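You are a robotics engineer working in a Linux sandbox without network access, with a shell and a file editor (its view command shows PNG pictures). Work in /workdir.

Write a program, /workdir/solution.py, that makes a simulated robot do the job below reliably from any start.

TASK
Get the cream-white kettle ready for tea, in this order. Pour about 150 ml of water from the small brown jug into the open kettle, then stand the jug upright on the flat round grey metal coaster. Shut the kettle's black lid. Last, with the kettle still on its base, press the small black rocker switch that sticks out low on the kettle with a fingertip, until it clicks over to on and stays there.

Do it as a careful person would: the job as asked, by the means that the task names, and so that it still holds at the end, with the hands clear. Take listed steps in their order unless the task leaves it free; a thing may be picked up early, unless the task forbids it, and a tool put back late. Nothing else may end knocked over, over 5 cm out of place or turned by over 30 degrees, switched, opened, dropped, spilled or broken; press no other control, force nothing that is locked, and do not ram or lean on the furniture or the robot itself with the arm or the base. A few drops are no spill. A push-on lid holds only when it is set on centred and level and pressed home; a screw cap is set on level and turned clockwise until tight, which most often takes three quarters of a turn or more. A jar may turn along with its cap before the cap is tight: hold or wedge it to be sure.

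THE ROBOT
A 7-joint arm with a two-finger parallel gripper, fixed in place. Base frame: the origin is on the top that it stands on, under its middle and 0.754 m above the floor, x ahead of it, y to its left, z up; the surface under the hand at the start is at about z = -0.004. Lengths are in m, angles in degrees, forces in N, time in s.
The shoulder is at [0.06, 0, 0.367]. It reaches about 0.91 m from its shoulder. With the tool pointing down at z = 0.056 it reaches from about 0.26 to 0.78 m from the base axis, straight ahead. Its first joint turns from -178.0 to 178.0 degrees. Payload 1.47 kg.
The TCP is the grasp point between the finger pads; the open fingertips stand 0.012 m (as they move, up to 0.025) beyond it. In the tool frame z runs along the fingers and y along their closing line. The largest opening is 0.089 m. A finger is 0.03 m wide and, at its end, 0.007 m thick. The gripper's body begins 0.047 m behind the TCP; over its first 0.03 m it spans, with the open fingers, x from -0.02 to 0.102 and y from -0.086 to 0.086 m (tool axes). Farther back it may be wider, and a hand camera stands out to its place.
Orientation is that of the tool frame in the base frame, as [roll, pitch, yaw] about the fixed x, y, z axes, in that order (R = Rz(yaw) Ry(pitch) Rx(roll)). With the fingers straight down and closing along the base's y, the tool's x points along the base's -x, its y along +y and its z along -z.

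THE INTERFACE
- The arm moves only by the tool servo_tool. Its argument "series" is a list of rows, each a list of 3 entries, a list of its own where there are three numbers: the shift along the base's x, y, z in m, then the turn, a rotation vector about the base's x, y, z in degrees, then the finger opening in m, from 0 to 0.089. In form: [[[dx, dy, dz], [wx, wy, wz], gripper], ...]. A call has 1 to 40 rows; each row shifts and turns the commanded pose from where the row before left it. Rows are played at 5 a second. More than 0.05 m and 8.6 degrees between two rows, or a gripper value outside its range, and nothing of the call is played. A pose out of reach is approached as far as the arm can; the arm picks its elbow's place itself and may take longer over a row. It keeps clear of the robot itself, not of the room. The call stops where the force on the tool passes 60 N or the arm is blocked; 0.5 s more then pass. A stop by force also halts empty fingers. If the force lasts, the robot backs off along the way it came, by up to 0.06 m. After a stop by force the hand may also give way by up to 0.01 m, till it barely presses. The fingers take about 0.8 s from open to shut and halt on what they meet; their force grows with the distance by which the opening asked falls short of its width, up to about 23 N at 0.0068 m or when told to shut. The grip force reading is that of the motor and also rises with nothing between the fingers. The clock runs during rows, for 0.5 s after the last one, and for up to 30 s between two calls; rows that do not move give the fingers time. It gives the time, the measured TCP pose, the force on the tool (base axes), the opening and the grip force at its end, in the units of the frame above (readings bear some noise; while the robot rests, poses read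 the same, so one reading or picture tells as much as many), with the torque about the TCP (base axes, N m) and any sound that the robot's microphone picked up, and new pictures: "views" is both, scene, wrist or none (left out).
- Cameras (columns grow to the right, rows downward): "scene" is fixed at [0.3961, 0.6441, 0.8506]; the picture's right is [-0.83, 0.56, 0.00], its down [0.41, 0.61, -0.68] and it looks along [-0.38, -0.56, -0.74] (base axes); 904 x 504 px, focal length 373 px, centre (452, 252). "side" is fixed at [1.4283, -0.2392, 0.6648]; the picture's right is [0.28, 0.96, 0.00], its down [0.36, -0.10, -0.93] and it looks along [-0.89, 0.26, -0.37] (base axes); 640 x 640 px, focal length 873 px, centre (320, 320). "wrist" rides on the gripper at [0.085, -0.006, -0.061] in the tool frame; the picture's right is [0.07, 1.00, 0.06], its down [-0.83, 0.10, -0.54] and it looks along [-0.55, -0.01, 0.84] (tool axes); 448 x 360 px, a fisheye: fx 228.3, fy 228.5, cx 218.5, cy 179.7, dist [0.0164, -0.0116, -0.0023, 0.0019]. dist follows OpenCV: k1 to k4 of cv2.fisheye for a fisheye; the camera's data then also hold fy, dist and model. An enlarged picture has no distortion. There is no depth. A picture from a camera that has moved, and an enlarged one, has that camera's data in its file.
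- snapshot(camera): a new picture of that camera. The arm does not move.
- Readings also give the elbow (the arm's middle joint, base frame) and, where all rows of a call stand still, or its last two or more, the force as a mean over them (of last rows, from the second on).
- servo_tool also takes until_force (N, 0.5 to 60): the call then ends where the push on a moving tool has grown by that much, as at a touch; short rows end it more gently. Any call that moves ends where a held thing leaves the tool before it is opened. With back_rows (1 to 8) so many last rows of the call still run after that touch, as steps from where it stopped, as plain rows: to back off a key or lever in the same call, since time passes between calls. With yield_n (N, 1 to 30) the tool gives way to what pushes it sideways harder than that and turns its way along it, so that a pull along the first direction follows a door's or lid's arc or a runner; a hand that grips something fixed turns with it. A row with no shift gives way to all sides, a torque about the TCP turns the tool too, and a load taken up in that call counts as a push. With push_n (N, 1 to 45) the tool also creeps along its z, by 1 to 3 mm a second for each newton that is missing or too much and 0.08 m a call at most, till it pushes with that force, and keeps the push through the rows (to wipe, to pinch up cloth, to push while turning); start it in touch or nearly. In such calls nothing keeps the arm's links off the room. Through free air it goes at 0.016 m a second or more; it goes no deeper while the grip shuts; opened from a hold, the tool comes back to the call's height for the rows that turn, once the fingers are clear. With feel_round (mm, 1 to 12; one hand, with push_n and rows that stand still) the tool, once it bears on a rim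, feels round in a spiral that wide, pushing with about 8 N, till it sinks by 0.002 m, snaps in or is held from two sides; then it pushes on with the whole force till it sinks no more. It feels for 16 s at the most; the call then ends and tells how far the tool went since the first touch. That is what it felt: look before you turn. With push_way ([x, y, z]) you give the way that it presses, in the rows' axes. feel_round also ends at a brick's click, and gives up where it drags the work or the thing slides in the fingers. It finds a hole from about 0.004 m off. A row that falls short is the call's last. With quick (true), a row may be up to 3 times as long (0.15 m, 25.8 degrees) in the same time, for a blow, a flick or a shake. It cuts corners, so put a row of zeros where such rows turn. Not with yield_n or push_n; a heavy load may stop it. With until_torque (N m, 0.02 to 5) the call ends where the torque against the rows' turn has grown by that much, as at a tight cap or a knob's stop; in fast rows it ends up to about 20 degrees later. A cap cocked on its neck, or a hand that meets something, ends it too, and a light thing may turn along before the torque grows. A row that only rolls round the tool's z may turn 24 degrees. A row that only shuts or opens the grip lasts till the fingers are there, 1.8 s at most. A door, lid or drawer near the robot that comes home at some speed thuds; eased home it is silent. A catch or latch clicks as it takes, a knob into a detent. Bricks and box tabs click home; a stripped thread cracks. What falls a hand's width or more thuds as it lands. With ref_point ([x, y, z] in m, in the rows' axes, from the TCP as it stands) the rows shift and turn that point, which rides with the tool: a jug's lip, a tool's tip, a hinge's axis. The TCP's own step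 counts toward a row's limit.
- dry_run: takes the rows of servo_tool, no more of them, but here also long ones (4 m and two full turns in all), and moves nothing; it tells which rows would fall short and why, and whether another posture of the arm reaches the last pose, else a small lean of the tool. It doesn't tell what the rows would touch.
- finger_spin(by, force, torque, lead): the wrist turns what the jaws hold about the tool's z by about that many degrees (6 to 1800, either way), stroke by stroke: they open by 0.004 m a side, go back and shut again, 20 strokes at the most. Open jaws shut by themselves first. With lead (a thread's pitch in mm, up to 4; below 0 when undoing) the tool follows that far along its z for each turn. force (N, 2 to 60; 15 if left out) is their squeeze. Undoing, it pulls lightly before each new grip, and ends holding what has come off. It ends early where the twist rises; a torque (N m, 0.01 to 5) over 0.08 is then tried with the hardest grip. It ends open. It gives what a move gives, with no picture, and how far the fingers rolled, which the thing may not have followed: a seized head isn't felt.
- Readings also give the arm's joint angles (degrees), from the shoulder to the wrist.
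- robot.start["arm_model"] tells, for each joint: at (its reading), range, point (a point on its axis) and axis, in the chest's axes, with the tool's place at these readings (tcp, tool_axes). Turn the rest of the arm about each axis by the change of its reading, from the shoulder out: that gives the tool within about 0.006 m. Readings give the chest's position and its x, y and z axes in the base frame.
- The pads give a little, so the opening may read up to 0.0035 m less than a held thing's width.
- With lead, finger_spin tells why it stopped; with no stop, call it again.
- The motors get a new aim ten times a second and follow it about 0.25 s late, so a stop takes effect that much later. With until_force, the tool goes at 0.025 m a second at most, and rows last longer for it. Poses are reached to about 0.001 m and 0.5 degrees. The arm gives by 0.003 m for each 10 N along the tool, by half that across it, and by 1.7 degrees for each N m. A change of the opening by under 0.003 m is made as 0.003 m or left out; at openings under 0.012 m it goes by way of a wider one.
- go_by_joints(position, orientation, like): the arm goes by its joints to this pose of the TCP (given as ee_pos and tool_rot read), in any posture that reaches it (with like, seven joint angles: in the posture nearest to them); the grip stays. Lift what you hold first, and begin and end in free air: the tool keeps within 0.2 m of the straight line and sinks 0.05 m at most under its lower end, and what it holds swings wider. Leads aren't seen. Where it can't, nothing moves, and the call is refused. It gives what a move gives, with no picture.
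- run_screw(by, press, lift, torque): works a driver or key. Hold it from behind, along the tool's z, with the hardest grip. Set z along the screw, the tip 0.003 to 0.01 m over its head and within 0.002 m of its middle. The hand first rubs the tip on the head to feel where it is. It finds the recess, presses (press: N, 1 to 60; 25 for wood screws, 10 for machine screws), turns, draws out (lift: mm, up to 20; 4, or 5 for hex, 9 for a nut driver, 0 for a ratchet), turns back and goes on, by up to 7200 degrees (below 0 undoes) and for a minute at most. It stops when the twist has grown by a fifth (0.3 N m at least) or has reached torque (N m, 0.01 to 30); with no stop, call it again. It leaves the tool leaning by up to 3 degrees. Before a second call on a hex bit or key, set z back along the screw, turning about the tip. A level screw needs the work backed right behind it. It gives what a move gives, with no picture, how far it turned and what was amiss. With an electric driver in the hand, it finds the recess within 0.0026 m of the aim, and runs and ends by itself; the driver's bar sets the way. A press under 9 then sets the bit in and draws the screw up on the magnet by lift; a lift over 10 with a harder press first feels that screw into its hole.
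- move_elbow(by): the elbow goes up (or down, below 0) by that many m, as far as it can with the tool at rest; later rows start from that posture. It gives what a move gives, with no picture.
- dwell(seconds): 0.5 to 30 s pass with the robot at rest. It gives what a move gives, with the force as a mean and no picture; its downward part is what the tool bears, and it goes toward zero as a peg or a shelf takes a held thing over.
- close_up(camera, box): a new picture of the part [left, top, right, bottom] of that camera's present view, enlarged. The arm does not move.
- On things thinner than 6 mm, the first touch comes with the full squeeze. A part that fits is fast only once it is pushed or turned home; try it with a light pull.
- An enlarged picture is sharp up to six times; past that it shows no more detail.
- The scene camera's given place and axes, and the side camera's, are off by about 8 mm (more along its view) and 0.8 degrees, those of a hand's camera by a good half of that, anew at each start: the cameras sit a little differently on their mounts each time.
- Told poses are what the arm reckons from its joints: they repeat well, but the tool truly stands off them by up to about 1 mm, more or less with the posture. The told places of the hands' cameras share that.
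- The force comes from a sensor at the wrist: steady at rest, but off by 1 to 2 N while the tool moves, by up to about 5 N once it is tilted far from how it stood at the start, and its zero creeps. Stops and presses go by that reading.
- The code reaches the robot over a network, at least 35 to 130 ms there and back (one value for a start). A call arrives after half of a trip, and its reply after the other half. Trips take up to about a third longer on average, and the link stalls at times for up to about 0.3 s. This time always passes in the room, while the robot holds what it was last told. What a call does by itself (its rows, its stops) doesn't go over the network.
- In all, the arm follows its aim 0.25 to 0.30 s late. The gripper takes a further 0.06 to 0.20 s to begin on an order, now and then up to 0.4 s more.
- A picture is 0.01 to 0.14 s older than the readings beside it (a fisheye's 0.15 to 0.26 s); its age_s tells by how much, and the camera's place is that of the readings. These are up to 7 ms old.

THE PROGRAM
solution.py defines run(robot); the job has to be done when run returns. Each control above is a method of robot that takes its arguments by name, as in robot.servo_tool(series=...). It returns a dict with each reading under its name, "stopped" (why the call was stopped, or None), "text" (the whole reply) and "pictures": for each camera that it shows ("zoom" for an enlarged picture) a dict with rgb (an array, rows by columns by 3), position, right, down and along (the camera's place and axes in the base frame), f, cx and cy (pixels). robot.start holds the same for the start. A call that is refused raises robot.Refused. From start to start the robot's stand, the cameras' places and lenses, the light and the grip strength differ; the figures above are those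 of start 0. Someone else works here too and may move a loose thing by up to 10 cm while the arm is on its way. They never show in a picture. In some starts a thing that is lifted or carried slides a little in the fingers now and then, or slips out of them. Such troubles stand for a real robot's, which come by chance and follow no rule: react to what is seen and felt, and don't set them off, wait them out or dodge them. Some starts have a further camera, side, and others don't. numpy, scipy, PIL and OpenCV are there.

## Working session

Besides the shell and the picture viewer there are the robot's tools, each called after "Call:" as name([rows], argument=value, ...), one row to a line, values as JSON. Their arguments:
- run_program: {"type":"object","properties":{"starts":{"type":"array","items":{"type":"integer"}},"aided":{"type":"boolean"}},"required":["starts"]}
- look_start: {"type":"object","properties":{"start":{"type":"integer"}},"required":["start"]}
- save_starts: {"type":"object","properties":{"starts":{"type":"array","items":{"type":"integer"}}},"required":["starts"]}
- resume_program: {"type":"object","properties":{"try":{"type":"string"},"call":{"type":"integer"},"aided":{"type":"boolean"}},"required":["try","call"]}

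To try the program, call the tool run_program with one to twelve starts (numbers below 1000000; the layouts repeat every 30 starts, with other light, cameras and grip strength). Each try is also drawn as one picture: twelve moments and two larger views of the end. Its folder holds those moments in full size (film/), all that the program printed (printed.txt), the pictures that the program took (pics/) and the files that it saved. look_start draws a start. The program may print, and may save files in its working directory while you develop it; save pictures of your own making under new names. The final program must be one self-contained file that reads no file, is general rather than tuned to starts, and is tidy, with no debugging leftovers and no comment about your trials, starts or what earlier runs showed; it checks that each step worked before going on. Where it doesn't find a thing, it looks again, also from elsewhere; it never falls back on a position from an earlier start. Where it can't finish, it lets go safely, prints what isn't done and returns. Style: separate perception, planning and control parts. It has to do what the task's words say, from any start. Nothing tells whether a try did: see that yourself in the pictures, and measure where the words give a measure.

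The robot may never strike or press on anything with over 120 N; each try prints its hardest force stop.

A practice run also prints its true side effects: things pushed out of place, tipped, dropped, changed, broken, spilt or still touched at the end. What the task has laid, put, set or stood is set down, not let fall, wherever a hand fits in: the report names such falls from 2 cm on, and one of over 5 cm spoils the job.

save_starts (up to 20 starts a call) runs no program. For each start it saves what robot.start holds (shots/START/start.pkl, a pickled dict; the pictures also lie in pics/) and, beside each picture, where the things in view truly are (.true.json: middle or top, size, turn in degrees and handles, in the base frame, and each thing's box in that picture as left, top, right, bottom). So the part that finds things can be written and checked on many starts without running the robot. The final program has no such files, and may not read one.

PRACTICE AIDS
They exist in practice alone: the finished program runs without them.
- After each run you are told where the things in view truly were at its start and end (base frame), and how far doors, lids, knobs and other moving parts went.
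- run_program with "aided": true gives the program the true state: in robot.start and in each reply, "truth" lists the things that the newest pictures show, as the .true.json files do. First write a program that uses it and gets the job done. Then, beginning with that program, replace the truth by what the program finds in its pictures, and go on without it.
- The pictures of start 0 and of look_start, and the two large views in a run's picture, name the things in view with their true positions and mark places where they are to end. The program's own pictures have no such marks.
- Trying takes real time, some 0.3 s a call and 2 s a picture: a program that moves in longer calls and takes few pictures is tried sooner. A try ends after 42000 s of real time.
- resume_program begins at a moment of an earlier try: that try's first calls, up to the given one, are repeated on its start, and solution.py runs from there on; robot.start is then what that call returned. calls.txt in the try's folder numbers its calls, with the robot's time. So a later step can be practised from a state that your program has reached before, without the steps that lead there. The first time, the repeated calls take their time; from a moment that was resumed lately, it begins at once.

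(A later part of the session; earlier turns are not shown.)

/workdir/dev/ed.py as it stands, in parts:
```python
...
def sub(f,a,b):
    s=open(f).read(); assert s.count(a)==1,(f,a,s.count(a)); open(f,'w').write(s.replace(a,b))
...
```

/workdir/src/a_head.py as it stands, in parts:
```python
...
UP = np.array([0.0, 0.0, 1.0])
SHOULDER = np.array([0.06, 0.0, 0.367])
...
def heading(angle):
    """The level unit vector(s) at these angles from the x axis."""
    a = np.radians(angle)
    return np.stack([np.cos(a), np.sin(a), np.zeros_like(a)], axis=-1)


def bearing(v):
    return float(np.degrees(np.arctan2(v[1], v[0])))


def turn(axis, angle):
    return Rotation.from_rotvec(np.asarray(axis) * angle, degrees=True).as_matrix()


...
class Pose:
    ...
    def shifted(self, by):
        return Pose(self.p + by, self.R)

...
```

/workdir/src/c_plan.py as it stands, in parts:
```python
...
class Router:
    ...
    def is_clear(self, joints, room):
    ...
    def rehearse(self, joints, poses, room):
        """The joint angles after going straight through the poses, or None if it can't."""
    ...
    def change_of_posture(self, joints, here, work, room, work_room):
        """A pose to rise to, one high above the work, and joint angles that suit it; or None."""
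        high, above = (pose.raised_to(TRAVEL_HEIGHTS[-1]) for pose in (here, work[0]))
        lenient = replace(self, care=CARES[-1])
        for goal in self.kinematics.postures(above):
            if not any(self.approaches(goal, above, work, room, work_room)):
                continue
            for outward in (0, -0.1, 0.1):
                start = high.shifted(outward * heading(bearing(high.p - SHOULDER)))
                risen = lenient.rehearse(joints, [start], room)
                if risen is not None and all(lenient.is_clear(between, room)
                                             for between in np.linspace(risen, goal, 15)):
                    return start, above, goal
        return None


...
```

```bash
cd /workdir && cat src/b_perc.py
```

```text
# ======================================================================================
# Perception
# ======================================================================================

class View:
    """A picture, its colours taken relative to the table's, and its camera.

    Its shade is 1 where it is black, -1 where it is light, and 0 where that tells nothing.
    A hand camera's view also has the tool's axes and the mount correction: a shift in the
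    tool's axes and a turn in the camera's, one array that all such views share.
    """

    def __init__(self, picture, tool_axes=np.eye(3), mount=np.zeros(6)):
        self.picture, self.tool_axes, self.mount = picture, tool_axes, mount
        self.told = Pose(np.array(picture["position"], float),
                         np.column_stack([picture[k] for k in ("right", "down", "along")]))
        rgb = cv2.GaussianBlur(np.asarray(picture["rgb"], np.float32), (0, 0), 0.6)
        self.colour = rgb / self._table_colour(rgb)
        red, blue = self.colour[..., 0], self.colour[..., 2]
        self.light = self.colour.mean(axis=2)
        self.warmth = red - blue
        self.tint = self.warmth / (red + blue + 0.08)
        self.brown = np.clip((self.tint - 0.12) / 0.2, 0, 1)
        self.shade = np.clip((0.525 - self.light) / 0.175, -1, 1) * (1 - self.brown)

    @staticmethod
    def _table_colour(rgb):
        pixels = rgb[::3, ::3].reshape(-1, 3) + 1
        level = pixels.mean(axis=1)
        warm = (pixels[:, 0] - pixels[:, 2]) / level
        bright = level >= 0.5 * np.percentile(level, 80)
        pale = warm <= max(0.2, np.percentile(warm[bright], 30))
        return np.median(pixels[bright & pale], axis=0)

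    def camera(self, mount=None):
        mount = self.mount if mount is None else mount
        return Pose(self.told.p + self.tool_axes @ mount[:3], self.told.R @ turn(mount[3:], 1))

    def project(self, points):
        """Array coordinates (column, row) of points in the base frame."""
        lens = self.picture
        x, y, z = np.moveaxis(self.camera().inverse().apply(points), -1, 0)
        if lens.get("model") == "fisheye":
            off = np.maximum(np.hypot(x, y), 1e-9)
            angle = np.minimum(np.arctan2(off, z), 1.6)
            gain = angle * np.polyval(np.r_[lens["dist"][::-1], 1], angle ** 2) / off
        else:
            gain = 1 / np.maximum(z, 0.01)
        return np.stack([lens["cx"] + lens["f"] * x * gain,
                         lens["cy"] + lens.get("fy", lens["f"]) * y * gain], axis=-1) - 0.5

    def hull(self, points):
        """The outline round these points, in sixteenths of a pixel."""
        return cv2.convexHull(np.round(self.project(points) * 16).astype(np.int32))

    def disregard(self, centre, radius):
        """Take no shade from where a ball stands in the way."""
        spokes = unit(np.array([v for v in product((-1.0, 0.0, 1.0), repeat=3) if any(v)]))
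        cv2.fillConvexPoly(self.shade, self.hull(centre + radius * spokes), 0, shift=4)

    def sample(self, layer, points, outside=0.0):
        column, row = np.moveaxis(self.project(points), -1, 0)
        planes = [map_coordinates(plane, [row, column], order=1, cval=outside)
                  for plane in np.moveaxis(np.atleast_3d(layer), -1, 0)]
        return planes[0] if layer.ndim == 2 else np.stack(planes, axis=-1)


def table_grid(middle, reach, step):
    """A level square grid of places, indexed [x, y]."""
    span = np.arange(-round(reach / step), round(reach / step) + 1) * step
    return middle + np.stack(np.broadcast_arrays(span[:, None], span[None], 0.0), axis=-1)


def within_reach(places):
    distance = np.linalg.norm((places - SHOULDER)[..., :2], axis=-1)
    return (distance > 0.14) & (distance < 0.85)


def best_places(score, places, count):
    peaks = np.argwhere(score == maximum_filter(score, 5))
    peaks = sorted(peaks, key=lambda i: -score[tuple(i)])[:count]
    return [(places[tuple(i)], float(score[tuple(i)])) for i in peaks]


def climb(score, start, steps, rounds):
    """Maximise a score by steps along each coordinate, halving them after every round."""
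    best, value = np.array(start, float), score(start)
    for level in range(rounds):
        moves = np.vstack([np.diag(steps), -np.diag(steps)]) / 2 ** level
        for _ in range(12):
            values = [score(best + move) for move in moves]
            if max(values) <= value:
                break
            best, value = best + moves[np.argmax(values)], max(values)
    return best


def strongest_edges(view, layer, points, normals, band, sign=0):
    """For each point, how far along its normal the layer changes most, and how strongly.

    With a sign, only a rise (+1) or a fall (-1) counts; without, the layer has colours.
    """
    offsets = np.linspace(-band, band, 25)
    values = view.sample(layer, points[:, None] + normals[:, None] * offsets[:, None], np.nan)
    slope = gaussian_filter1d(values, 1.2, axis=1, order=1, mode="nearest")
    strength = np.nan_to_num(sign * slope if sign else np.linalg.norm(slope, axis=-1))
    peak = np.clip(strength.argmax(axis=1), 1, len(offsets) - 2)
    before, top, after = (strength[np.arange(len(points)), peak + k] for k in (-1, 0, 1))
    part = np.clip(0.5 * (after - before) / np.maximum(2 * top - before - after, 1e-9), -1, 1)
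    return offsets[peak] + part * (offsets[1] - offsets[0]), top


@dataclass
class Sighting:
    """A level round edge in one view: rays in the camera's frame, and the share found."""
    view: View
    rays: np.ndarray
    share: float
    centre: np.ndarray
    radius: float

    def misses(self, centre, radius, mount=None):
        """By how many pixels each ray misses this level circle."""
        camera = self.view.camera(mount)
        rays = self.rays @ camera.R.T
        reach = (centre[2] - camera.p[2]) / rays[:, 2]
        off = np.linalg.norm(camera.p + rays * reach[:, None] - centre, axis=1) - radius
        return off / reach * self.view.picture["f"]


def trace_circle(view, layer, centre, radius, band, sign=0):
    """Follow a level round edge that lies near the given circle."""
    spokes = ring(1, 0, 72)
    terms = np.c_[spokes[:, :2], np.ones(len(spokes))]
    pixel = np.linalg.norm(view.camera().p - centre) / view.picture["f"]
    triples = np.array([(np.arange(3) * gap + first) % 72
                        for gap in (10, 16, 24) for first in range(0, 72, 2)])
    for width in (max(band, 4 * pixel), 4 * pixel, 3 * pixel):
        points = centre + radius * spokes
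        offset, strength = strongest_edges(view, layer, points, spokes, width, sign)
        clear = strength > max(0.15 * np.percentile(strength, 75), 1e-3)
        guesses = np.linalg.solve(terms[triples], offset[triples][..., None])[..., 0]
        agree = (np.abs(guesses @ terms.T - offset) < max(0.8 * pixel, 0.1 * width)) & clear
        good = agree[agree.sum(axis=1).argmax()]
        change = np.linalg.lstsq(terms * good[:, None], offset * good, rcond=0.05)[0]
        centre, radius = centre + np.r_[change[:2], 0], radius + change[2]
    rays = unit(view.camera().inverse().apply((points + spokes * offset[:, None])[good]))
    return Sighting(view, rays, float(good.mean()), centre, radius)


def jug_evidence(view, places):
    """How much each place looks like a brown jug with no brown around it."""
    sight = unit(places + 0.06 * UP - view.camera().p)
    across = unit(np.cross(sight, [0.01, 0.0, 1.0]))
    halo = np.stack([across, np.cross(sight, across), sight], axis=-2)
    around = places[..., None, :] + 0.06 * UP + ring(0.088, 0, 14) @ halo
    wall = places[..., None, :] + np.vstack([ring(0.041, 0.105, 12), ring(0.038, 0.085, 6)])
    return (view.sample(view.brown, wall).mean(axis=-1)
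            - 2 * view.sample(view.brown, around).mean(axis=-1))


def find_jug(views, middle, reach):
    """Where about the jug stands, or None."""
    places = table_grid(middle, reach, max(0.004, reach / 90))
    score = np.mean([np.maximum(jug_evidence(view, places), 0) for view in views], axis=0)
    place, value = best_places(score * within_reach(places), places, 1)[0]
    return place if value > 0.45 / np.sqrt(len(views)) else None


def sight_jug_rim(view, place):
    rim = trace_circle(view, view.warmth, place + JUG_HEIGHT * UP, JUG_RIM, 0.018, sign=-1)
    return rim if rim.share > 0.4 and abs(rim.radius / JUG_RIM - 1) < 0.16 else None


def find_handle(views, jug):
    """The direction of the jug's handle: where a narrow brown bar stands out from it."""
    yaws = np.arange(0.0, 360.0, 0.5)
    bar = upright_curve(JUG_HANDLE[:5], 12)[2:] * jug.size
    points = jug.foot + heading(yaws)[:, None] * bar[:, :1] + UP * bar[:, 2:]
    side = heading(yaws + 90)[:, None]
    score = np.zeros(len(yaws))
    for view in views:
        on = np.mean([view.sample(view.warmth, points + side * d)
                      for d in (-0.004, 0, 0.004)], axis=0)
        beside = np.max([view.sample(view.warmth, points + side * d)
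                         for d in (-0.011, 0.011)], axis=0)
        score += (on - beside).mean(axis=1)
    return float(yaws[gaussian_filter1d(score, 2, mode="wrap").argmax()])


def water_level(rim, jug):
    """How high the water stands in the jug, or None: it shows grey against the far wall."""
    view, top = rim.view, jug.at(JUG_HEIGHT * UP)
    off = least_squares(lambda x: rim.misses(top + [x[0], x[1], 0], x[2]), [0, 0, JUG_RIM]).x
    foot = jug.foot + [off[0], off[1], 0]
    spokes = heading(bearing(foot - view.camera().p) + np.linspace(-60, 60, 41))

    def shore(level):
        return foot + jug.size * (spokes * (jug_radius(level) - JUG_WALL) + UP * level)

    def contrast(level):
        return np.median(view.sample(view.tint, shore(level) + 0.002 * spokes)
                         - view.sample(view.tint, shore(level) - 0.003 * spokes))

    def miss(level):
        return abs(np.median(strongest_edges(view, view.tint, shore(level), spokes, 0.004, 1)[0]))

    rough = max(np.arange(JUG_FLOOR, 0.08, 0.002), key=contrast)
    if contrast(rough) < 0.08:
        return None
    return float(min(rough + np.linspace(-0.008, 0.008, 65), key=miss))


def trace_held_jug(view, tool, held, size):
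    """Follow the held jug by the near edge of its mouth, which is dark whatever lies behind.

    Between the pads it can sink and lean. Returns its pose in the tool's frame, and the share
    of that edge that was found.
    """
    eye = (tool @ held).inverse().apply(view.camera().p)
    spokes = heading(bearing(eye) + np.linspace(-50, 50, 60))
    edge = (spokes * (JUG_RIM - JUG_WALL) + JUG_HEIGHT * UP) * size
    for band in (0.008, 0.006, 0.004, 0.003, 0.003):
        points = (tool @ held).apply(edge)
        inward = unit(np.cross(np.gradient(points, axis=0), points - view.camera().p))
        offset, strength = strongest_edges(view, np.log(view.light + 0.1), points, inward, band, -1)
        normals = inward @ tool.R
        terms = np.c_[normals[:, 2], np.cross(held.apply(edge), normals)[:, 0] / 0.03]
        clear = np.clip(strength / (abs(np.median(strength)) + 1e-6), 0, 1)
        change = np.zeros(2)
        for scale in band * np.geomspace(1, 0.1, 8):
            weighted = terms.T * clear / (1 + ((offset - terms @ change) / scale) ** 2)
            change = np.linalg.solve(weighted @ terms + 0.1 * np.eye(2), weighted @ offset)
        slip = Rotation.from_rotvec([change[1] / 0.03, 0, 0]).as_matrix()
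        held = Pose(change[0] * UP, slip) @ held
    found = (np.abs(offset - terms @ change) < 0.0008) & (strength > 0.04)
    DBG[:] = DBG + [found.mean(), np.median(strength)]
    return held, found.mean()


def fit_held_jug(view, tool, held, size):
    """The jug's pose in the tool's frame, or None. It may have slid along its curved neck."""
    for slide in np.arange(0, 0.04, 0.008):
        sag = turn([np.sign(held.p[1]), 0, 0], np.degrees(slide / JUG_NECK_CURVE))
        pose, share = trace_held_jug(view, tool, Pose(slide * UP, sag) @ held, size)
        if share > 0.6:
            return pose
    return None


def find_coaster(views, middle, reach, others):
    """Where about a round edge of the coaster's size lies on the table, or None."""
    step = 0.0025
    places = table_grid(middle, reach + COASTER_RADIUS, step)
    spot = table_grid(np.zeros(3), COASTER_RADIUS + 0.01, step)
    spot = spot[..., 0] + 1j * spot[..., 1]
    band = np.exp(-0.5 * ((np.abs(spot) - COASTER_RADIUS) / 0.002) ** 2)
    pattern = band * np.exp(2j * np.angle(spot)) / band.sum()
    disc = (np.abs(spot) < COASTER_RADIUS + 0.01).astype(float)
    score = np.zeros(places.shape[:2])
    for view in views:
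        top = places + COASTER_HEIGHT * UP
        plan = cv2.GaussianBlur(view.sample(view.colour, top), (0, 0), 1.0)
        slope = np.gradient(plan, axis=0) + 1j * np.gradient(plan, axis=1)
        grain = (slope ** 2).sum(axis=2) / ((np.abs(slope) ** 2).sum(axis=2) + 0.012 ** 2)
        roundness = (cv2.filter2D(grain.real, -1, pattern.real)
                     + cv2.filter2D(grain.imag, -1, pattern.imag))
        foreign = (view.sample(view.tint, top) > 0.35) | (plan.mean(axis=2) < 0.15)
        score += np.maximum(roundness - 2 * cv2.filter2D(1.0 * foreign, -1, disc / disc.sum()), 0)
    for other in others:
        score[np.linalg.norm((places - other.foot)[..., :2], axis=-1) < 0.06] = 0
    place, value = best_places(score * within_reach(places) / len(views), places, 1)[0]
    return place if value > 0.45 / np.sqrt(len(views)) else None


def sight_coaster(view, place):
    edge = trace_circle(view, view.colour, place + COASTER_HEIGHT * UP, COASTER_RADIUS, 0.01)
    return edge if edge.share > 0.55 and abs(edge.radius / COASTER_RADIUS - 1) < 0.12 else None


def coaster_shows(view, coaster):
    """Whether the near part of the coaster's edge, all that a jug leaves of it, is in place."""
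    spokes = heading(bearing(view.camera().p - coaster.foot) + np.linspace(-55, 55, 30))
    edge = coaster.foot + COASTER_HEIGHT * UP + spokes * COASTER_RADIUS * coaster.size
    offset, strength = strongest_edges(view, view.colour, edge, spokes, 0.01)
    DBG[:] = [np.mean((np.abs(offset) < 0.005) & (strength > 0.015)), np.median(offset), np.median(strength)]
    return np.mean((np.abs(offset) < 0.005) & (strength > 0.015)) > 0.6


def lid_outline(angle):
    disc = [LID_RADIUS, 0, 0] + np.vstack([ring(LID_RADIUS, -0.003), ring(LID_RADIUS, 0.004)])
    return lid_pose(angle).apply(disc)


def paddle_outline(angle):
    return switch_pose(angle).apply(list(product(
        PADDLE_SPAN, (-PADDLE_HALF_WIDTH, PADDLE_HALF_WIDTH),
        (-PADDLE_HALF_THICKNESS, PADDLE_HALF_THICKNESS))))


def kettle_parts(eye, lid):
    """The kettle as convex parts (points, shade), the farthest from the eye first."""
    bar = upright_curve(KETTLE_HANDLE, 8)
    girth = KETTLE_HANDLE_TUBE * np.vstack([np.eye(3), -np.eye(3)])
    fittings = [np.vstack([a + girth, b + girth]) for a, b in zip(bar, bar[1:])]
    fittings.append(paddle_outline(0))
    facing = [unit(part.mean(axis=0)[:2]) @ eye[:2] > 0.03 for part in fittings]
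    mouth = np.vstack([ring(KETTLE_RIM - 0.004, KETTLE_HEIGHT),
                       [SPOUT_REACH - 0.008, 0, KETTLE_HEIGHT]])
    body = np.vstack([ring(KETTLE_FOOT, KETTLE_FOOT_HEIGHT), ring(KETTLE_RIM, KETTLE_HEIGHT)])
    return ([(np.vstack([ring(BASE_RADIUS, 0), ring(BASE_RADIUS, BASE_HEIGHT)]), 1.0)]
            + [(part, 1.0) for part, near in zip(fittings, facing) if not near]
            + [(body, -0.5)]
            + [(part, 1.0) for part, near in zip(fittings, facing) if near]
            + [(mouth, 0.7), (lid_outline(lid), 1.0)])


def outline_match(view, thing, parts):
    """How well the drawn parts agree with the picture's shade, and how well they could."""
    drawing = np.full(view.shade.shape, 100, np.uint8)
    hulls = [view.hull(thing.at(points)) for points, _ in parts]
    for hull, (_, shade) in zip(hulls, parts):
        cv2.fillConvexPoly(drawing, hull, int(100 + 100 * shade), cv2.LINE_AA, 4)
    corners = np.maximum(np.vstack(hulls)[:, 0] // 16, 0)
    (left, top), (right, bottom) = corners.min(axis=0), corners.max(axis=0) + 2
    agreement = (drawing[top:bottom, left:right] / 100 - 1) * view.shade[top:bottom, left:right]
    return np.array([agreement.sum(), np.abs(agreement).sum() + 1])


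def kettle_match(views, kettle, lid):
    """The areas, in square metres, over which the views do and could agree with the kettle."""
    total = np.zeros(2)
    for view in views:
        eye = kettle.pose.inverse().apply(view.camera().p)
        pixel = np.linalg.norm(eye - 0.2 * UP) / view.picture["f"]
        total += outline_match(view, kettle, kettle_parts(eye, lid)) * pixel ** 2
    return total / len(views)


def kettle_likeness(view, kettle, lid):
    """From -1 to 1, how much the view looks as if the kettle stood there."""
    return np.divide(*kettle_match([view], kettle, lid))


def fit_kettle(views, kettle, lid, rounds=4):
    """Shift the kettle, and turn it about its dark parts, till its drawing fits the views best."""
    pivot = 0.6 * HINGE[0]
    drawn = [kettle_parts(kettle.pose.inverse().apply(view.camera().p), lid) for view in views]

    def moved(by):
        yaw = kettle.yaw + by[2]
        return Thing(kettle.at([by[0] + pivot, by[1], 0]) - pivot * heading(yaw), yaw)

    def match(by):
        return sum(outline_match(view, moved(by), parts)[0] for view, parts in zip(views, drawn))

    return moved(climb(match, np.zeros(3), [0.006, 0.006, 5.0], rounds))


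def paddle_match(view, kettle, angle):
    """How well the switch's paddle, at this angle, stands out dark from what is around it."""
    paddle = paddle_outline(angle)
    around = paddle + 0.5 * (paddle - paddle[:4].mean(axis=0)) * [1, 1, 0]
    return outline_match(view, kettle, [(around, -0.7), (paddle, 1.0)])[0]


def fit_paddle(view, kettle):
    """Shift the kettle by the little that brings its switch to where the view shows it."""
    places = table_grid(kettle.foot, 0.01, 0.001).reshape(-1, 3)
    return max((Thing(place, kettle.yaw) for place in places),
               key=lambda shifted: paddle_match(view, shifted, 0))


def kettle_evidence(view, places):
    """How much each place looks like a light body with a dark mouth on a dark base."""
    toward = unit((view.camera().p - places) * [1, 1, 0] + 1e-9)
    axes = np.stack([toward, np.cross(UP, toward), np.broadcast_to(UP, toward.shape)], axis=-2)
    front = heading(np.linspace(-50, 50, 6))

    def shade(points, outside):
        return view.sample(view.shade, places[..., None, :] + points @ axes, outside).mean(axis=-1)

    return (shade(ring(0.045, KETTLE_HEIGHT, 8), -1) + shade(front * 0.085 + 0.018 * UP, -1)
            - shade(np.vstack([front * 0.074 + 0.06 * UP, front * 0.063 + 0.18 * UP]), 1)
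            - shade(front * 0.115, 1)) / 4


def find_kettles(views, middle, reach, lid):
    """Where and how the kettle may stand, the likeliest first."""
    places = table_grid(middle, reach, 0.008)
    score = np.mean([kettle_evidence(view, places) for view in views], axis=0)
    found = []
    for place, evidence in best_places(np.where(within_reach(places), score, -1), places, 4):
        turned = max((Thing(place, yaw) for yaw in range(0, 360, 20)),
                     key=lambda kettle: kettle_match(views, kettle, lid)[0])
        kettle = fit_kettle(views, turned, lid, rounds=2)
        found.append((evidence + np.divide(*kettle_match(views, kettle, lid)), kettle))
    DBG[:] = sorted([round(float(v), 2) for v, _ in found])
    return [kettle for value, kettle in sorted(found, key=lambda entry: -entry[0]) if value > 1.15]


@dataclass(eq=False)
class RoundThing(Thing):
    """A thing with a level round edge (radius, height), lifted so far off the table."""
    edge: tuple = (JUG_RIM, JUG_HEIGHT)
    lift: float = 0.0
    sightings: list = field(default_factory=list)


class Scene:
    """What is known of the things, the table's height and the hand camera's mount.

    lid_angles lists how the kettle's lid may stand.
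    """

    def __init__(self):
        self.mount, self.table = np.zeros(6), 0.0
        self.jug = self.coaster = self.kettle = None
        self.lid_angles = (LID_OPEN,)
        self._landmarks = []

    def confirm(self, thing, sighting):
        """Take a sighting in, unless there is none or it doesn't go with the earlier ones."""
        if sighting is None:
            return False
        thing.sightings.append(sighting)
        things = [other for other in self._landmarks
                  if other is not thing and len(other.sightings) > 1] + [thing]
        fit = self._adjust(things)
        if np.sqrt(np.mean(fit.fun[-len(sighting.rays):] ** 2)) > 2.0:
            thing.sightings.pop()
            return False
        self._landmarks, self.mount[:], self.table = things, fit.x[:6], fit.x[6]
        for other, (x, y, size) in zip(things, fit.x[7:].reshape(-1, 3)):
            other.foot, other.size = np.array([x, y, self.table + other.lift]), size
        if self.kettle:
            self.kettle.foot[2] = self.table
        return True

    def _adjust(self, things):
        """Fit the mount, the table's height and the things' places and sizes to all sightings."""
        def misfit(guess):
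            mount, table = guess[:6], guess[6]
            parts = [mount[:3] / 0.004, mount[3:] / 0.4, [table / 0.015]]
            for thing, (x, y, size) in zip(things, guess[7:].reshape(-1, 3)):
                radius, height = size * np.array(thing.edge)
                centre = np.array([x, y, table + thing.lift + height])
                parts.append([(size - 1) / 0.01])
                parts += [0.7 * seen.misses(centre, radius, mount) for seen in thing.sightings]
            return np.concatenate(parts)

        start = [self.mount, [self.table]] + [[*thing.foot[:2], thing.size] for thing in things]
        return least_squares(misfit, np.concatenate(start), x_scale="jac")
```

```bash
cd /workdir && cat dev/z_log.py dev/m1.py dev/S.py dev/ed.py; ls; ls runs tries 2>/dev/null | head -50
```

```text
import pickle as _pk, time as _time, traceback as _tb
DBG=[]
_run=run
def run(robot):
    out=open('dev.txt','w'); T={}; n=[0]; st={}
    np.set_printoptions(precision=1,suppress=True,linewidth=220)
    def P(*a): print(f"{st['job'].arm.reading['clock'] if 'job' in st else 0:6.1f}",*a,file=out,flush=True)
    def tr(r):
        for t in r.get('truth') or []: T[t['name']]=t
    tr(robot.start); _pk.dump(robot.start,open('start.pk','wb'))
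    class R:
        start=robot.start; Refused=robot.Refused
        def __getattr__(s,k):
            def f(**kw):
                t=_time.time()
                try: r=getattr(robot,k)(**kw)
                except robot.Refused as e: P('REFUSED',k,e); raise
                tr(r)
                if k=='dry_run':
                    if 'short' in r['text']: P('  dry',r['text'])
                elif k=='snapshot':
                    a=st['job'].arm; who=[f.name for f in _tb.extract_stack() if f.name not in('look','look_at','picture','f','g')][-1]
                    _pk.dump(dict(pic=r['pictures']['wrist'],truth=dict(T),p=a.pose.p,R=a.pose.R,w=a.width,mount=st['job'].scene.mount.copy()),open(f'{n[0]:02d}_{who}.pkl','wb')); P('  pic',n[0],who); n[0]+=1
                elif k!='dwell': P('  ',k[:5],len(kw.get('series',[])),kw.get('until_force',''),r['ee_pos'],np.array(r['joint angles']).round().astype(int),r['contact_force'],r['gripper_width'],r.get('heard',''),(r['stopped'] or '')[:70],f'[{_time.time()-t:.0f}s]')
                return r
            return f
    def errs():
        sc=st['job'].scene; o=[]
        for nm,th,off,dy in(('stoneware jug',sc.jug,.0185,0),('kettle',sc.kettle,.0315,180),('coaster',sc.coaster,0,0)):
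            if th and nm in T:
                t=T[nm]; e=(th.foot-(np.array(t['centre'])-off*heading(t['yaw'])))[:2]*1e3
                o.append(f"{nm[-6:]} {e} {(th.yaw-t['yaw']-dy+180)%360-180:.1f}" if off else f'coaster {e}')
        if 'coaster' in T: o.append(f"table {(sc.table-T['coaster']['foot_top_z'][0])*1e3:.1f}")
        return ' '.join(o)+f" size {sc.jug.size if sc.jug else 0:.3f} z {sc.table*1e3:.1f} mount {sc.mount[:3]*1e3} {sc.mount[3:]}"
    def short(v):
        if isinstance(v,Sighting): return f'share {v.share:.2f} r {v.radius*1e3:.1f}'
        if isinstance(v,Pose): return f'{v.p*1e3} lean {np.degrees(np.arcsin(v.R[1,2])):.1f}'
        if isinstance(v,(float,np.floating)): return f'{v:.4f}'
        if isinstance(v,(list,View)): return ''
        return str(v)[:90].replace('\n','')
    def wrap(f,name,e=False):
        def g(*a,**k):
            if a and isinstance(a[0],Job): st['job']=a[0]
            DBG[:]=[]; t=_time.process_time()
            try: v=f(*a,**k)
            except Trouble as x: P(name,'TROUBLE',x); raise
            P(name,short(v),errs() if e else [round(float(d),3) for d in DBG],f'({_time.process_time()-t:.1f})'); return v
        return g
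    G=globals()
    for nm in 'sight_jug_rim sight_coaster coaster_shows water_level fit_held_jug kettle_likeness find_kettles tilt_that_leaves'.split(): G[nm]=wrap(G[nm],nm)
    for nm in 'survey study_jug study_kettle pick_up_jug stand_jug_on_coaster shut_lid press_switch'.split(): setattr(Job,nm,wrap(getattr(Job,nm),nm,True))
    for nm in 'travel water_in_jug free_hand'.split(): setattr(Job,nm,wrap(getattr(Job,nm),nm))
    _run(R())
# kinematic mock: runs the job with true places, no pictures
from S import *
import traceback
class Mock:
    class Refused(Exception): pass
    def __init__(s,st): s.start=st; s.K=Kinematics(st); s.q=np.array(st['joint angles']); s.w=.089; s.rows=0; s.sw=0; s.pose=s.K.forward(s.q)[0]
    def rep(s,**k): return dict(ee_pos=s.pose.p,tool_rot=Rotation.from_matrix(s.pose.R).as_euler('xyz',degrees=True),gripper_width=s.w,contact_force=[0,0,0],text='',**{'joint angles':s.q,'stopped':None,**k})
    def dry_run(s,series): return dict(text='')
    def dwell(s,seconds): return s.rep()
    def go_by_joints(s,position,orientation,like): s.q=np.array(like); s.pose=s.K.forward(s.q)[0]; s.sw+=1; LOG.append('swing'); return s.rep()
    def servo_tool(s,series,until_force=None):
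        for d,w,g in series:
            s.pose=Pose(s.pose.p+d,turn(w,1)@s.pose.R); q=s.K.solve(s.pose,s.q); s.rows+=1
            s.q=q; lw=s.K.leeway(q)
            if lw<.9 and LOG[-1:]!=['LIM']: LOG.append('LIM')
            if g==0 and s.w>0.02 and s.pose.p[2]<.1: s.w=.0111
            elif g>0 or (not J.hold and s.w!=.0111): s.w=g
            if until_force==3.5 and s.pose.p[2]<J.scene.table+.086: return s.rep(stopped='touch')
        return s.rep(**({'heard':'click'} if until_force in (10,6) else {}))
def mock(s,perturb=None):
    global J,LOG
    st,T=load(s); r=Mock(st); J=Job(r); t=true_scene(T); LOG=[]; t0=time.time()
    if perturb: perturb(t)
    J.look=lambda:None; J.scene.confirm=lambda a,b:True; J.check_kettle=lambda v:None; J.scene.table=t.table
    G=Job.travel.__globals__
    G.update(sight_jug_rim=lambda v,p:Sighting(None,0,1,p,0),find_handle=lambda v,j:j.yaw,fit_held_jug=lambda v,t,h,s:h,coaster_shows=lambda *a:True,fit_kettle=lambda v,g,l:g,kettle_likeness=lambda *a:1,fit_paddle=lambda v,k:k,paddle_match=lambda v,k,a:a)
    tv=J.travel
    def travel(w,touching=None):
        c=tv(w,touching)
        if isinstance(c,Grasp): LOG.append(f'g{c.angle},{c.side}')
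        elif isinstance(c,np.ndarray): o=t.kettle.yaw+120; LOG.append(f'sw lean{np.degrees(np.arccos(-c[2,2])):.0f} way{wrap(bearing(-c[:,2])-o):.0f} yaw{wrap(bearing(c[:,0])-o):.0f} q{r.q.round().astype(int)}')
        elif not isinstance(c,Pose): LOG.append(round(c) if abs(c-round(c))<1e-9 and isinstance(c,int) else f'y{c-J.scene.jug.yaw:.0f}')
        else: LOG.append('v')
        return c
    J.travel=travel
    try:
        J.look_at(t.jug.foot,.55,-4); J.study_kettle(t.kettle,[]); J.look_at(t.coaster.foot,.44,12); J.scene.coaster=t.coaster; J.study_jug(t.jug)
        J.tip_jug(78); J.study_jug(J.scene.jug); J.stand_jug_on_coaster(); J.shut_lid(); J.press_switch()
    except Trouble as e: LOG.append('TROUBLE '+str(e)+str([f.name for f in traceback.extract_tb(e.__traceback__)][1:3]))
    print(s,r.rows,f'{time.time()-t0:.0f}s',*LOG,flush=True)
if __name__=='__main__':
    for s in (map(int,sys.argv[1:]) if sys.argv[1:] else range(40)): mock(s)
DBG=[]
import glob,pickle,time,sys
for _f in sorted(glob.glob('/workdir/src/[a-e]_*.py')): exec(compile(open(_f).read(),_f,'exec'))
from base import things
from common import load
np.set_printoptions(precision=1,suppress=True,linewidth=200)
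def pk(d,tag): return pickle.load(open(sorted(glob.glob(f'{d}/*_{tag}.pkl'))[0],'rb'))
def wrap(a): return (a+180)%360-180
def mkview(x,mount):
    v=View(x['pic'],x['R'],mount)
    for *c,r in carried(Pose(x['p'],x['R']),hand_balls(x.get('w',.089))[:6]): v.disregard(np.array(c),r)
    return v
def true_scene(T):
    jo,jy,ko,ky,co=things(T); sc=Scene(); sc.table=ko[2]; sc.jug=RoundThing(jo,jy); sc.kettle=Thing(ko,ky+180); sc.coaster=RoundThing(np.r_[co[:2],ko[2]],edge=(COASTER_RADIUS,COASTER_HEIGHT)); return sc
def calib(d):
    sc=true_scene(pk(d,'pre')['truth'])
    def V(tag,w=.089): return mkview(dict(pk(d,tag),w=w),sc.mount)
    for tag in('survey','coaster'): sc.confirm(sc.coaster,sight_coaster(V(tag),sc.coaster.foot))
    for tag in('survey','jug1','jug2','pre'): sc.confirm(sc.jug,sight_jug_rim(V(tag),sc.jug.foot))
    return V,sc
def dots(im,v,P,col,s):
    for u in (v.project(P)+.5)*s-.5: cv2.circle(im,tuple(np.round(u*16).astype(int)),20,col,-1,cv2.LINE_AA,4)
def big(v,s): return cv2.resize(v.picture['rgb'][...,::-1],None,fx=s,fy=s,interpolation=cv2.INTER_CUBIC)
A='/workdir/src/a_head.py'; B='/workdir/src/b_perc.py'; C='/workdir/src/c_plan.py'; D='/workdir/src/d_ctrl.py'
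def sub(f,a,b):
    s=open(f).read(); assert s.count(a)==1,(f,a,s.count(a)); open(f,'w').write(s.replace(a,b))
def between(f,a,b,new):
    s=open(f).read(); i=s.index(a); j=s.index(b,i) if b else len(s); open(f,'w').write(s[:i]+new+s[j:])
build.sh
dev
pics
runs
shots
solution.py
src
start0
runs:
003_start12
004_start12
004_start2
004_start5
005_start12
005_start2
006_start12
007_start0
007_start1
007_start11
007_start2
007_start26
007_start6
007_start8
007_start9
008_start26
009_start0
009_start26
010_start0
010_start10
010_start12
010_start14
010_start2
010_start30
010_start5
010_start7
```

```bash
cd /workdir/dev && python3 - <<'E'
from ed import *
sub(C,'''            for outward in (0, -0.1, 0.1):
                start = high.shifted(outward * heading(bearing(high.p - SHOULDER)))
                risen = lenient.rehearse(joints, [start], room)
                if risen is not None and all(lenient.is_clear(between, room)
                                             for between in np.linspace(risen, goal, 15)):
                    return start, above, goal
''','''            for roll, outward in product((0, 60, -60), (0, -0.1, 0.1, 0.2)):
                start = Pose(high.p + outward * heading(bearing(high.p - SHOULDER)),
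                             turn(UP, roll) @ high.R)
                risen = lenient.rehearse(joints, [start], room)
                if risen is not None and all(lenient.is_clear(between, room)
                                             for between in np.linspace(risen, goal, 15)):
                    return start, above, goal
''')
E
(timeout 550 python3 m1.py $(seq 0 2 29) > /tmp/m_a.txt &  timeout 550 python3 m1.py $(seq 1 2 29) > /tmp/m_b.txt; wait); sort -n /tmp/m_a.txt /tmp/m_b.txt
```

```text
0 450 1s swing v v v v v v g60,-1 -90 y0 v v v g60,-1 y0 v swing 0 sw lean18 way-0 yaw0 q[ 58   5  -6 148 -26  38 -41]
1 445 1s v v v v v v g60,-1 -90 y0 v v v g60,-1 y0 LIM swing v swing 0 swing sw lean34 way-40 yaw-134 q[ 19 -37 -76 171 -82  71  76]
2 443 1s swing v v v v v v g60,-1 -90 y0 v v v g60,-1 y0 LIM swing v 0 swing sw lean34 way-70 yaw16 q[ -25    4   -2  155  -24   52 -100]
3 448 3s swing v v v v v v swing g95,-1 -90 y0 v v v g-60,-1 y0 v 0 swing sw lean26 way-40 yaw-13 q[-17 -13 -46 166 -62  41 -62]
4 483 2s v v v v v v g60,-1 -90 y0 v v v g60,-1 y-30 v swing 0 swing sw lean18 way-30 yaw1 q[ 41 -49 -71 175 -83  63 -75]
5 464 1s v v v v v v g60,-1 -90 y0 v v v g60,-1 y0 v 0 sw lean18 way0 yaw0 q[ 32   7  22 146 -32  38 -43]
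6 469 1s v v v v v v g60,-1 -90 y0 v v v g60,-1 y0 v swing 0 sw lean18 way0 yaw0 q[ 40  -1   1 158 -35  32 -46]
7 476 1s v v v v v v g60,-1 -90 y0 v v v g60,-1 y0 v swing 0 sw lean18 way0 yaw0 q[ 47  -1   0 156 -33  34 -47]
8 423 1s swing v v v v v v g60,-1 -90 y0 v v v g60,-1 y0 v swing 0 sw lean18 way0 yaw0 q[ 50   5  -1 150 -32  34 -46]
9 445 1s v v v v v v g60,-1 -90 y0 v v v g60,-1 y0 v swing 0 sw lean18 way0 yaw0 q[ 76   5   1 150 -33  34 -49]
10 461 1s v v v v v v g60,-1 -90 y0 v v v g60,-1 y0 v swing 0 sw lean18 way0 yaw0 q[ 56   4   0 150 -31  35 -47]
11 445 2s swing v v v v v v g60,-1 -90 y0 swing v v v g-60,-1 y0 v 0 swing sw lean50 way50 yaw116 q[-110    8    3  158   36   60  -44]
12 468 1s swing v v v v v v g60,-1 -90 y0 v v v g60,-1 y0 v swing 0 sw lean18 way0 yaw-0 q[ 48   1  -1 155 -32  34 -45]
13 449 1s swing v v v v v v g60,-1 -90 y0 v v v g60,-1 y0 v 0 swing sw lean18 way-20 yaw1 q[  9 -24 -47 173 -60  41 -57]
14 463 1s swing v v v v v v g60,-1 -90 y0 v v v g60,-1 y0 v swing 0 sw lean18 way0 yaw0 q[ 55   5  -1 148 -30  36 -47]
15 440 1s swing v v v v v v g60,-1 -90 y0 v v v g60,-1 y0 v swing 0 sw lean18 way-0 yaw-0 q[ 63   7  -6 146 -25  38 -40]
16 448 1s swing v v v v v v g60,-1 -90 y0 v v v g60,-1 y0 v swing 0 sw lean18 way-0 yaw0 q[ 50   7  -3 146 -28  37 -44]
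17 463 1s v v v v v v g60,-1 -90 y0 v v v g60,-1 y0 v 0 sw lean18 way0 yaw0 q[  7  -1  34 156 -33  33 -50]
18 439 1s v v v v v v g60,-1 -90 y0 v v v g60,-1 y0 swing v 0 sw lean18 way0 yaw0 q[ 39   6  12 148 -33  36 -45]
19 471 4s v v v v v v swing g130,-1 -90 y0 v v v g-60,-1 y0 v 0 swing sw lean50 way50 yaw116 q[-103   11    3  155   34   61  -44]
20 463 1s v v v v v v g60,-1 -90 y0 v v v g60,-1 y0 v 0 sw lean18 way0 yaw0 q[ 28   2  50 153 -39  33 -50]
21 485 2s v v v v v v swing g60,-1 -90 y0 v v v swing g60,-1 y0 v swing 0 swing sw lean26 way-40 yaw3 q[ 38 -23 -48 174 -63  49 -66]
22 437 1s swing v v v v v v g60,-1 -90 y0 v v v g60,-1 y0 swing v 0 sw lean18 way0 yaw0 q[ 36  -1  12 157 -33  33 -47]
23 460 1s v v v v v v g60,-1 -90 y0 v v v g60,-1 y0 v 0 sw lean18 way0 yaw0 q[ 34   8  11 145 -32  37 -44]
24 453 1s swing v v v v v v g60,-1 -90 y0 v v v g60,-1 y0 v swing 0 sw lean18 way0 yaw0 q[ 38  -2   3 157 -35  32 -50]
25 474 1s v v v v v v g60,-1 -90 y0 v v v g60,-1 y0 v swing 0 sw lean18 way0 yaw0 q[ 50   3   0 151 -32  35 -48]
26 456 2s swing v v v v v v swing g60,-1 -90 y0 v v v g60,-1 y0 swing v 0 swing sw lean50 way70 yaw-7 q[-95  14   1 150  27  64  80]
27 468 1s v v v v v v g60,-1 -90 y0 v v v g60,-1 y0 v 0 sw lean18 way0 yaw0 q[ 21   8  59 151 -44  36 -42]
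28 475 4s v v v v v v swing g130,-1 -90 y-90 v v v g60,-1 y0 v swing 0 swing sw lean34 way-50 yaw-10 q[ 43 -20 -49 174 -63  56 -53]
29 446 1s v v v v v v g60,-1 -90 y0 v v v g60,-1 y0 v 0 sw lean18 way0 yaw0 q[ 45   1   4 155 -33  34 -45]
```

```bash
cd /workdir && tail -60 runs/009_start26/dev.txt | cut -c1-220; diff dev/src_v1/d_ctrl.py src/d_ctrl.py | head -150
```

```text
 131.9 kettle_likeness 0.7838 [] (0.0)
 131.9 kettle_likeness 0.7838 [] (0.0)
 131.9 study_kettle True re jug [-1.   0.3] -1.5 kettle [2.6 1.3] -4.6 coaster [0.6 1.4] table -0.7 size 0.987 z -1.7 mount [1.9 4.  2.2] [ 0.1  0.3 -0.3] (0.1)
 131.9    servo 2  [0.2756, -0.1786, 0.4172] [ -7 -44 -22 135 -15  86  17] [-0.1, -0.1, 0.5] 0.0   [4s]
 133.8    servo 13  [0.1824, -0.2435, 0.3722] [  7 -68 -43 141 -39  97 -58] [-0.5, 0.0, 0.1] 0.0   [7s]
 137.2 travel 0 [] (0.0)
 137.2    servo 14 6 [0.1824, -0.2438, 0.3022] [  5 -70 -51 150 -47  90 -57] [-0.2, -0.1, 0.3] 0.0   [7s]
 140.6    servo 34 12 [0.2752, -0.1667, 0.2864] [ 18 -58 -48 154 -40  77 -40] [-0.3, 0.1, 0.3] 0.0   [19s]
 148.1    servo 22 9.8 [0.2761, -0.1658, 0.2664] [ 18 -57 -50 156 -42  74 -40] [-0.7, -0.2, 1.1] 0.0 click stopped in row 15: the force on the tool changed by as much as was ask [9s]
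 151.6    servo 4  [0.2754, -0.1659, 0.316] [ 18 -58 -43 150 -36  81 -41] [-0.5, -0.2, -0.2] 0.0   [3s]
 153.0 shut_lid None re jug [-1.   0.3] -1.5 kettle [2.6 1.3] -4.6 coaster [0.6 1.4] table -0.7 size 0.987 z -1.7 mount [1.9 4.  2.2] [ 0.1  0.3 -0.3] (0.1)
 153.0 travel TROUBLE the arm has no clear way there
 153.0 press_switch TROUBLE the arm has no clear way there
 153.0    servo 7  [0.2757, -0.1667, 0.4164] [ 21 -56 -35 135 -28  95 -43] [-0.7, 0.0, -0.2] 0.0   [5s]
 155.6 free_hand None [] (0.0)
 155.6    servo 10  [0.3871, -0.0758, 0.4642] [ 12 -43 -16 134 -15  73  14] [-0.6, -0.3, 0.5] 0.0   [5s]
 158.2 travel [387.3 -75.7 464.5] lean -3.6 [] (0.0)
 159.3   pic 21 find
 159.3 find_kettles  [0.71, 0.73, 0.88, 1.81] (0.2)
 159.3    servo 8  [0.2771, -0.1838, 0.416] [ -2 -44 -26 135 -18  87  21] [-0.4, -0.5, 0.2] 0.0   [4s]
 161.9 travel [ 277.3 -183.6  416.3] lean 0.0 [] (0.0)
 162.9   pic 22 study_kettle
 162.9 kettle_likeness 0.8450 [] (0.0)
 162.9 kettle_likeness 0.8450 [] (0.0)
 162.9 study_kettle True re jug [-1.   0.3] -1.5 kettle [0.7 3. ] 0.4 coaster [0.6 1.4] table -0.7 size 0.987 z -1.7 mount [1.9 4.  2.2] [ 0.1  0.3 -0.3] (0.1)
 162.9 sight_coaster share 0.74 r 52.6 [] (0.0)
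 162.9    servo 10  [0.5066, -0.103, 0.3767] [ 15  -4 -27 113  -2  70   1] [0.0, -0.2, 0.4] 0.0   [5s]
 165.9 travel [ 506.4 -103.8  376.3] lean 0.0 [] (0.0)
 167.0   pic 23 find_coaster
 167.0 sight_coaster share 0.67 r 47.7 [] (0.0)
 167.0 sight_jug_rim share 0.94 r 44.4 [] (0.0)
 167.0    servo 9  [0.4717, -0.0953, 0.1966] [ 13   3 -26 137   2  40  -1] [-0.2, -0.2, 0.2] 0.0   [6s]
 169.8 travel [472.1 -94.8 197.1] lean 0.0 [] (0.0)
 170.9   pic 24 study_jug
 170.9 sight_jug_rim share 0.76 r 45.1 [] (0.0)
 170.9    servo 14  [0.4646, -0.2078, 0.188] [  -8   18  -30  121   35   59 -137] [-0.7, -0.4, 0.2] 0.0   [8s]
 174.5 travel [ 464.8 -207.8  187.6] lean 22.4 [] (0.0)
 175.5   pic 25 study_jug
 175.5 sight_jug_rim share 0.83 r 44.9 [] (0.0)
 175.5    servo 5  [0.486, -0.1192, 0.2071] [ 11   6 -27 132   4  43 -95] [-0.2, -0.2, 0.0] 0.0   [4s]
 177.3 travel [ 485.8 -119.5  207.3] lean 0.0 [] (0.0)
 178.4   pic 26 study_jug
 178.4 sight_jug_rim share 0.89 r 45.0 [] (0.0)
 178.4 study_jug True re jug [-0.7  0.2] -0.5 kettle [0.7 3. ] 0.4 coaster [3.  1.4] table 1.0 size 1.002 z 0.0 mount [2.6 3.8 0. ] [ 0.1  0.3 -0.2] (0.2)
 178.4 survey None re jug [-0.7  0.2] -0.5 kettle [0.7 3. ] 0.4 coaster [3.  1.4] table 1.0 size 1.002 z 0.0 mount [2.6 3.8 0. ] [ 0.1  0.3 -0.2] (0.8)
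 178.4    servo 8  [0.4857, -0.1191, 0.46] [ 11  -8 -25 102  -3  84 -90] [-0.8, -0.3, -0.4] 0.0   [5s]
 181.5    go_by 0  [0.1372, -0.183, 0.4597] [-93 -24  -4 125  24 122 104] [0.0, -0.3, 0.4] 0.0   [12s]
 186.1    servo 12  [0.1368, -0.1829, 0.1187] [-92  14  -1 150  27  65  80] [-0.4, -0.3, 0.2] 0.0   [7s]
 189.2 travel [[-0.9  0.1  0.4] [ 0.4  0.7  0.6] [-0.3  0.7 -0.6]] [] (0.3)
 190.2   pic 27 press_switch
 190.2 kettle_likeness 0.5598 [] (0.0)
 190.2    servo 10 6 [0.1491, -0.1651, 0.0786] [-90  20   0 152  32  56  76] [-0.3, -0.1, 0.0] 0.0   [5s]
 193.0    servo 9 10 [0.1488, -0.1647, 0.0627] [-90  24   1 151  34  54  74] [-0.3, 0.3, 3.1] 0.0   [5s]
 195.4    servo 2 10 [0.1489, -0.165, 0.0611] [-90  24   1 150  34  54  74] [-2.8, 1.3, 10.1] 0.0   [3s]
 196.4    servo 2 10 [0.1486, -0.1651, 0.0595] [-90  25   1 150  34  54  74] [-2.5, 1.6, 16.1] 0.0   [3s]
 197.4    servo 2 10 [0.1495, -0.1653, 0.0515] [-90  26   1 150  35  52  72] [0.3, -0.6, 2.5] 0.0 click  [3s]
 198.4    servo 5  [0.1367, -0.1822, 0.1186] [-90  13  -3 150  28  65  79] [-0.4, -0.3, 0.1] 0.0   [3s]
 201.1   pic 28 press_switch
 201.1    servo 7  [0.1369, -0.1829, 0.2183] [-89  -6  -6 150  23  82  88] [-0.6, -0.3, 0.5] 0.0   [4s]
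 203.2 press_switch None re jug [-0.7  0.2] -0.5 kettle [0.7 3. ] 0.4 coaster [3.  1.4] table 1.0 size 1.002 z 0.0 mount [2.6 3.8 0. ] [ 0.1  0.3 -0.2] (0.9)
5a6,8
> AJAR, PINCHED = 0.04, 0.01
> FIRM_SLIDE = 0.014
> POURING_ROWS = 9
7c10,11
< ATTEMPTS = 4
---
> SWITCH_FORCE, SWITCH_TRAVEL = 44, 0.016
> ATTEMPTS = 5
10c14,15
< BRISK, STEADY, POURING, GENTLE, CREEP = (0.035, 8), (0.015, 4), (0.03, 6), (0.005, 2), (0.002, 1)
---
> BRISK, CARRYING, STEADY = (0.035, 8), (0.026, 8), (0.015, 4)
> GENTLE, CREEP = (0.005, 2), (0.002, 1)
68,77c73,89
<         self.feel([self.pose.shifted(by * UP)], STEADY)
< 
<     def swing(self, pose, joints):
<         angles = Rotation.from_matrix(pose.R).as_euler("xyz", degrees=True)
<         if self._take(self.robot.go_by_joints(position=pose.p.tolist(), orientation=angles.tolist(),
<                                               like=joints.tolist())):
<             raise Trouble(f"the arm {self.reading['stopped']}")
< 
<     def rest(self):
<         self._take(self.robot.servo_tool(series=[[[0, 0, 0], [0, 0, 0], self.opening]] * 2))
---
>         """Go straight up, and on again if a thing that has left the fingers stops the move."""
>         goal = self.pose.shifted(by * UP)
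>         if self.feel([goal], STEADY):
>             self.feel([goal], STEADY)
> 
>     def swing(self, start, goal, joints):
>         """Go to the start, and from there by the joints; tell whether the robot would."""
>         self.move([start], BRISK)
>         angles = Rotation.from_matrix(goal.R).as_euler("xyz", degrees=True)
>         try:
>             reply = self.robot.go_by_joints(position=goal.p.tolist(), orientation=angles.tolist(),
>                                             like=joints.tolist())
>         except self.robot.Refused:
>             return False
>         if self._take(reply):
>             raise Trouble(f"the arm {reply['stopped']}")
>         return True
82c94
<             self.rest()
---
>             self._take(self.robot.servo_tool(series=[[[0, 0, 0], [0, 0, 0], opening]] * 2))
95a108
>         self.kettle_views = []
104a118
>         hand = hand_balls(max(arm.opening, arm.width))
106d119
<         router = Router(self.kinematics, max(arm.opening, arm.width), load)
109,118c122,124
< 
<         def go_straight(work):
<             for way in router.approaches(arm.joints, arm.pose, work, *rooms):
<                 if arm.reaches(way + work[1:]):
<                     arm.move(way, STEADY if self.hold else BRISK)
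<                     return True
<             return False
< 
<         for choice, work in works:
<             if go_straight(work):
---
>         for care, (choice, work) in product(CARES, works):
>             router = Router(self.kinematics, hand, load, care)
>             if self.go_straight(router, work, rooms):
120,121c126,127
<             fresh = swings and router.fresh_posture(work, *rooms)
<             if fresh and self.change_posture(*fresh):
---
>             change = swings and router.change_of_posture(arm.joints, arm.pose, work, *rooms)
>             if change:
123c129
<                 if go_straight(work):
---
>                 if arm.swing(*change) and self.go_straight(router, work, rooms):
127,135c133,138
<     def change_posture(self, pose, joints):
<         high = self.arm.pose.raised_to(TRAVEL_HEIGHTS[-1])
<         inward = high.shifted(0.1 * heading(bearing(SHOULDER - high.p)))
<         self.arm.move([high if self.arm.reaches([high]) else inward], BRISK)
<         try:
<             self.arm.swing(pose, joints)
<         except self.arm.robot.Refused:
<             return False
<         return True
---
>     def go_straight(self, router, work, rooms):
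>         for way in router.approaches(self.arm.joints, self.arm.pose, work, *rooms):
>             if self.arm.reaches(way + work[1:]):
>                 self.arm.move(way, CARRYING if self.hold else BRISK)
>                 return True
>         return False
146,147d148
<         if self.hold:
<             height, slant = 0.52, 12
172c173
<     def study_kettle(self, guess, views=()):
---
>     def study_kettle(self, guess, views):
174,177c175,178
<         view = self.look_at(guess.foot, 0.48, 12)
<         fits = [(fit_kettle([*views, view], guess, lid), lid) for lid in self.scene.lid_angles]
<         kettle, lid = max(fits, key=lambda fit: kettle_likeness(view, *fit))
<         found = kettle_likeness(view, kettle, lid) > 0.45
---
>         views = views + [self.look_at(guess.foot, 0.48, 12)]
>         fits = [(fit_kettle(views, guess, lid), lid) for lid in self.scene.lid_angles]
>         kettle, lid = max(fits, key=lambda fit: kettle_likeness(views[-1], *fit))
>         found = kettle_likeness(views[-1], kettle, lid) > 0.45
179c180
<             self.scene.kettle = kettle
---
>             self.scene.kettle, self.kettle_views = kettle, views
230a232
>         room, balls = Room(self.scene, ["jug"]), jug_balls(jug.size)
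236c238,240
<                     yield grasp, poses + [poses[-1].raised_to(errand[0].p[2])] + errand
---
>                     swept = np.vstack([carried(pose @ hold.pose, balls) for pose in errand])
>                     if room.clearance(swept) > 1.5 * MARGIN:
>                         yield grasp, poses + [poses[-1].raised_to(errand[0].p[2])] + errand
238c242
<         arm.grip(GRASPS[0].opening)
---
>         arm.grip(AJAR)
240d243
<         arm.grip(grasp.opening)
249c252,253
<         if hold.seen is None or abs(arm.width - grasp.width * jug.size) > 0.006:
---
>         if (hold.seen is None or np.linalg.norm(hold.seen.p - hold.pose.p) > 0.009
>                 or abs(arm.width - PINCHED) > 0.004):
253c257
<         self.check_hold()
---
>         self.check_hold(FIRM_SLIDE)
255c259
<     def check_hold(self):
---
>     def check_hold(self, most_slide=np.inf):
259c263,265
<         if seen is None:
---
>         if seen is not None:
>             hold.pose, hold.seen = seen @ hold.seen.inverse() @ hold.pose, seen
>         if seen is None or hold.slide > most_slide:
261d266
```

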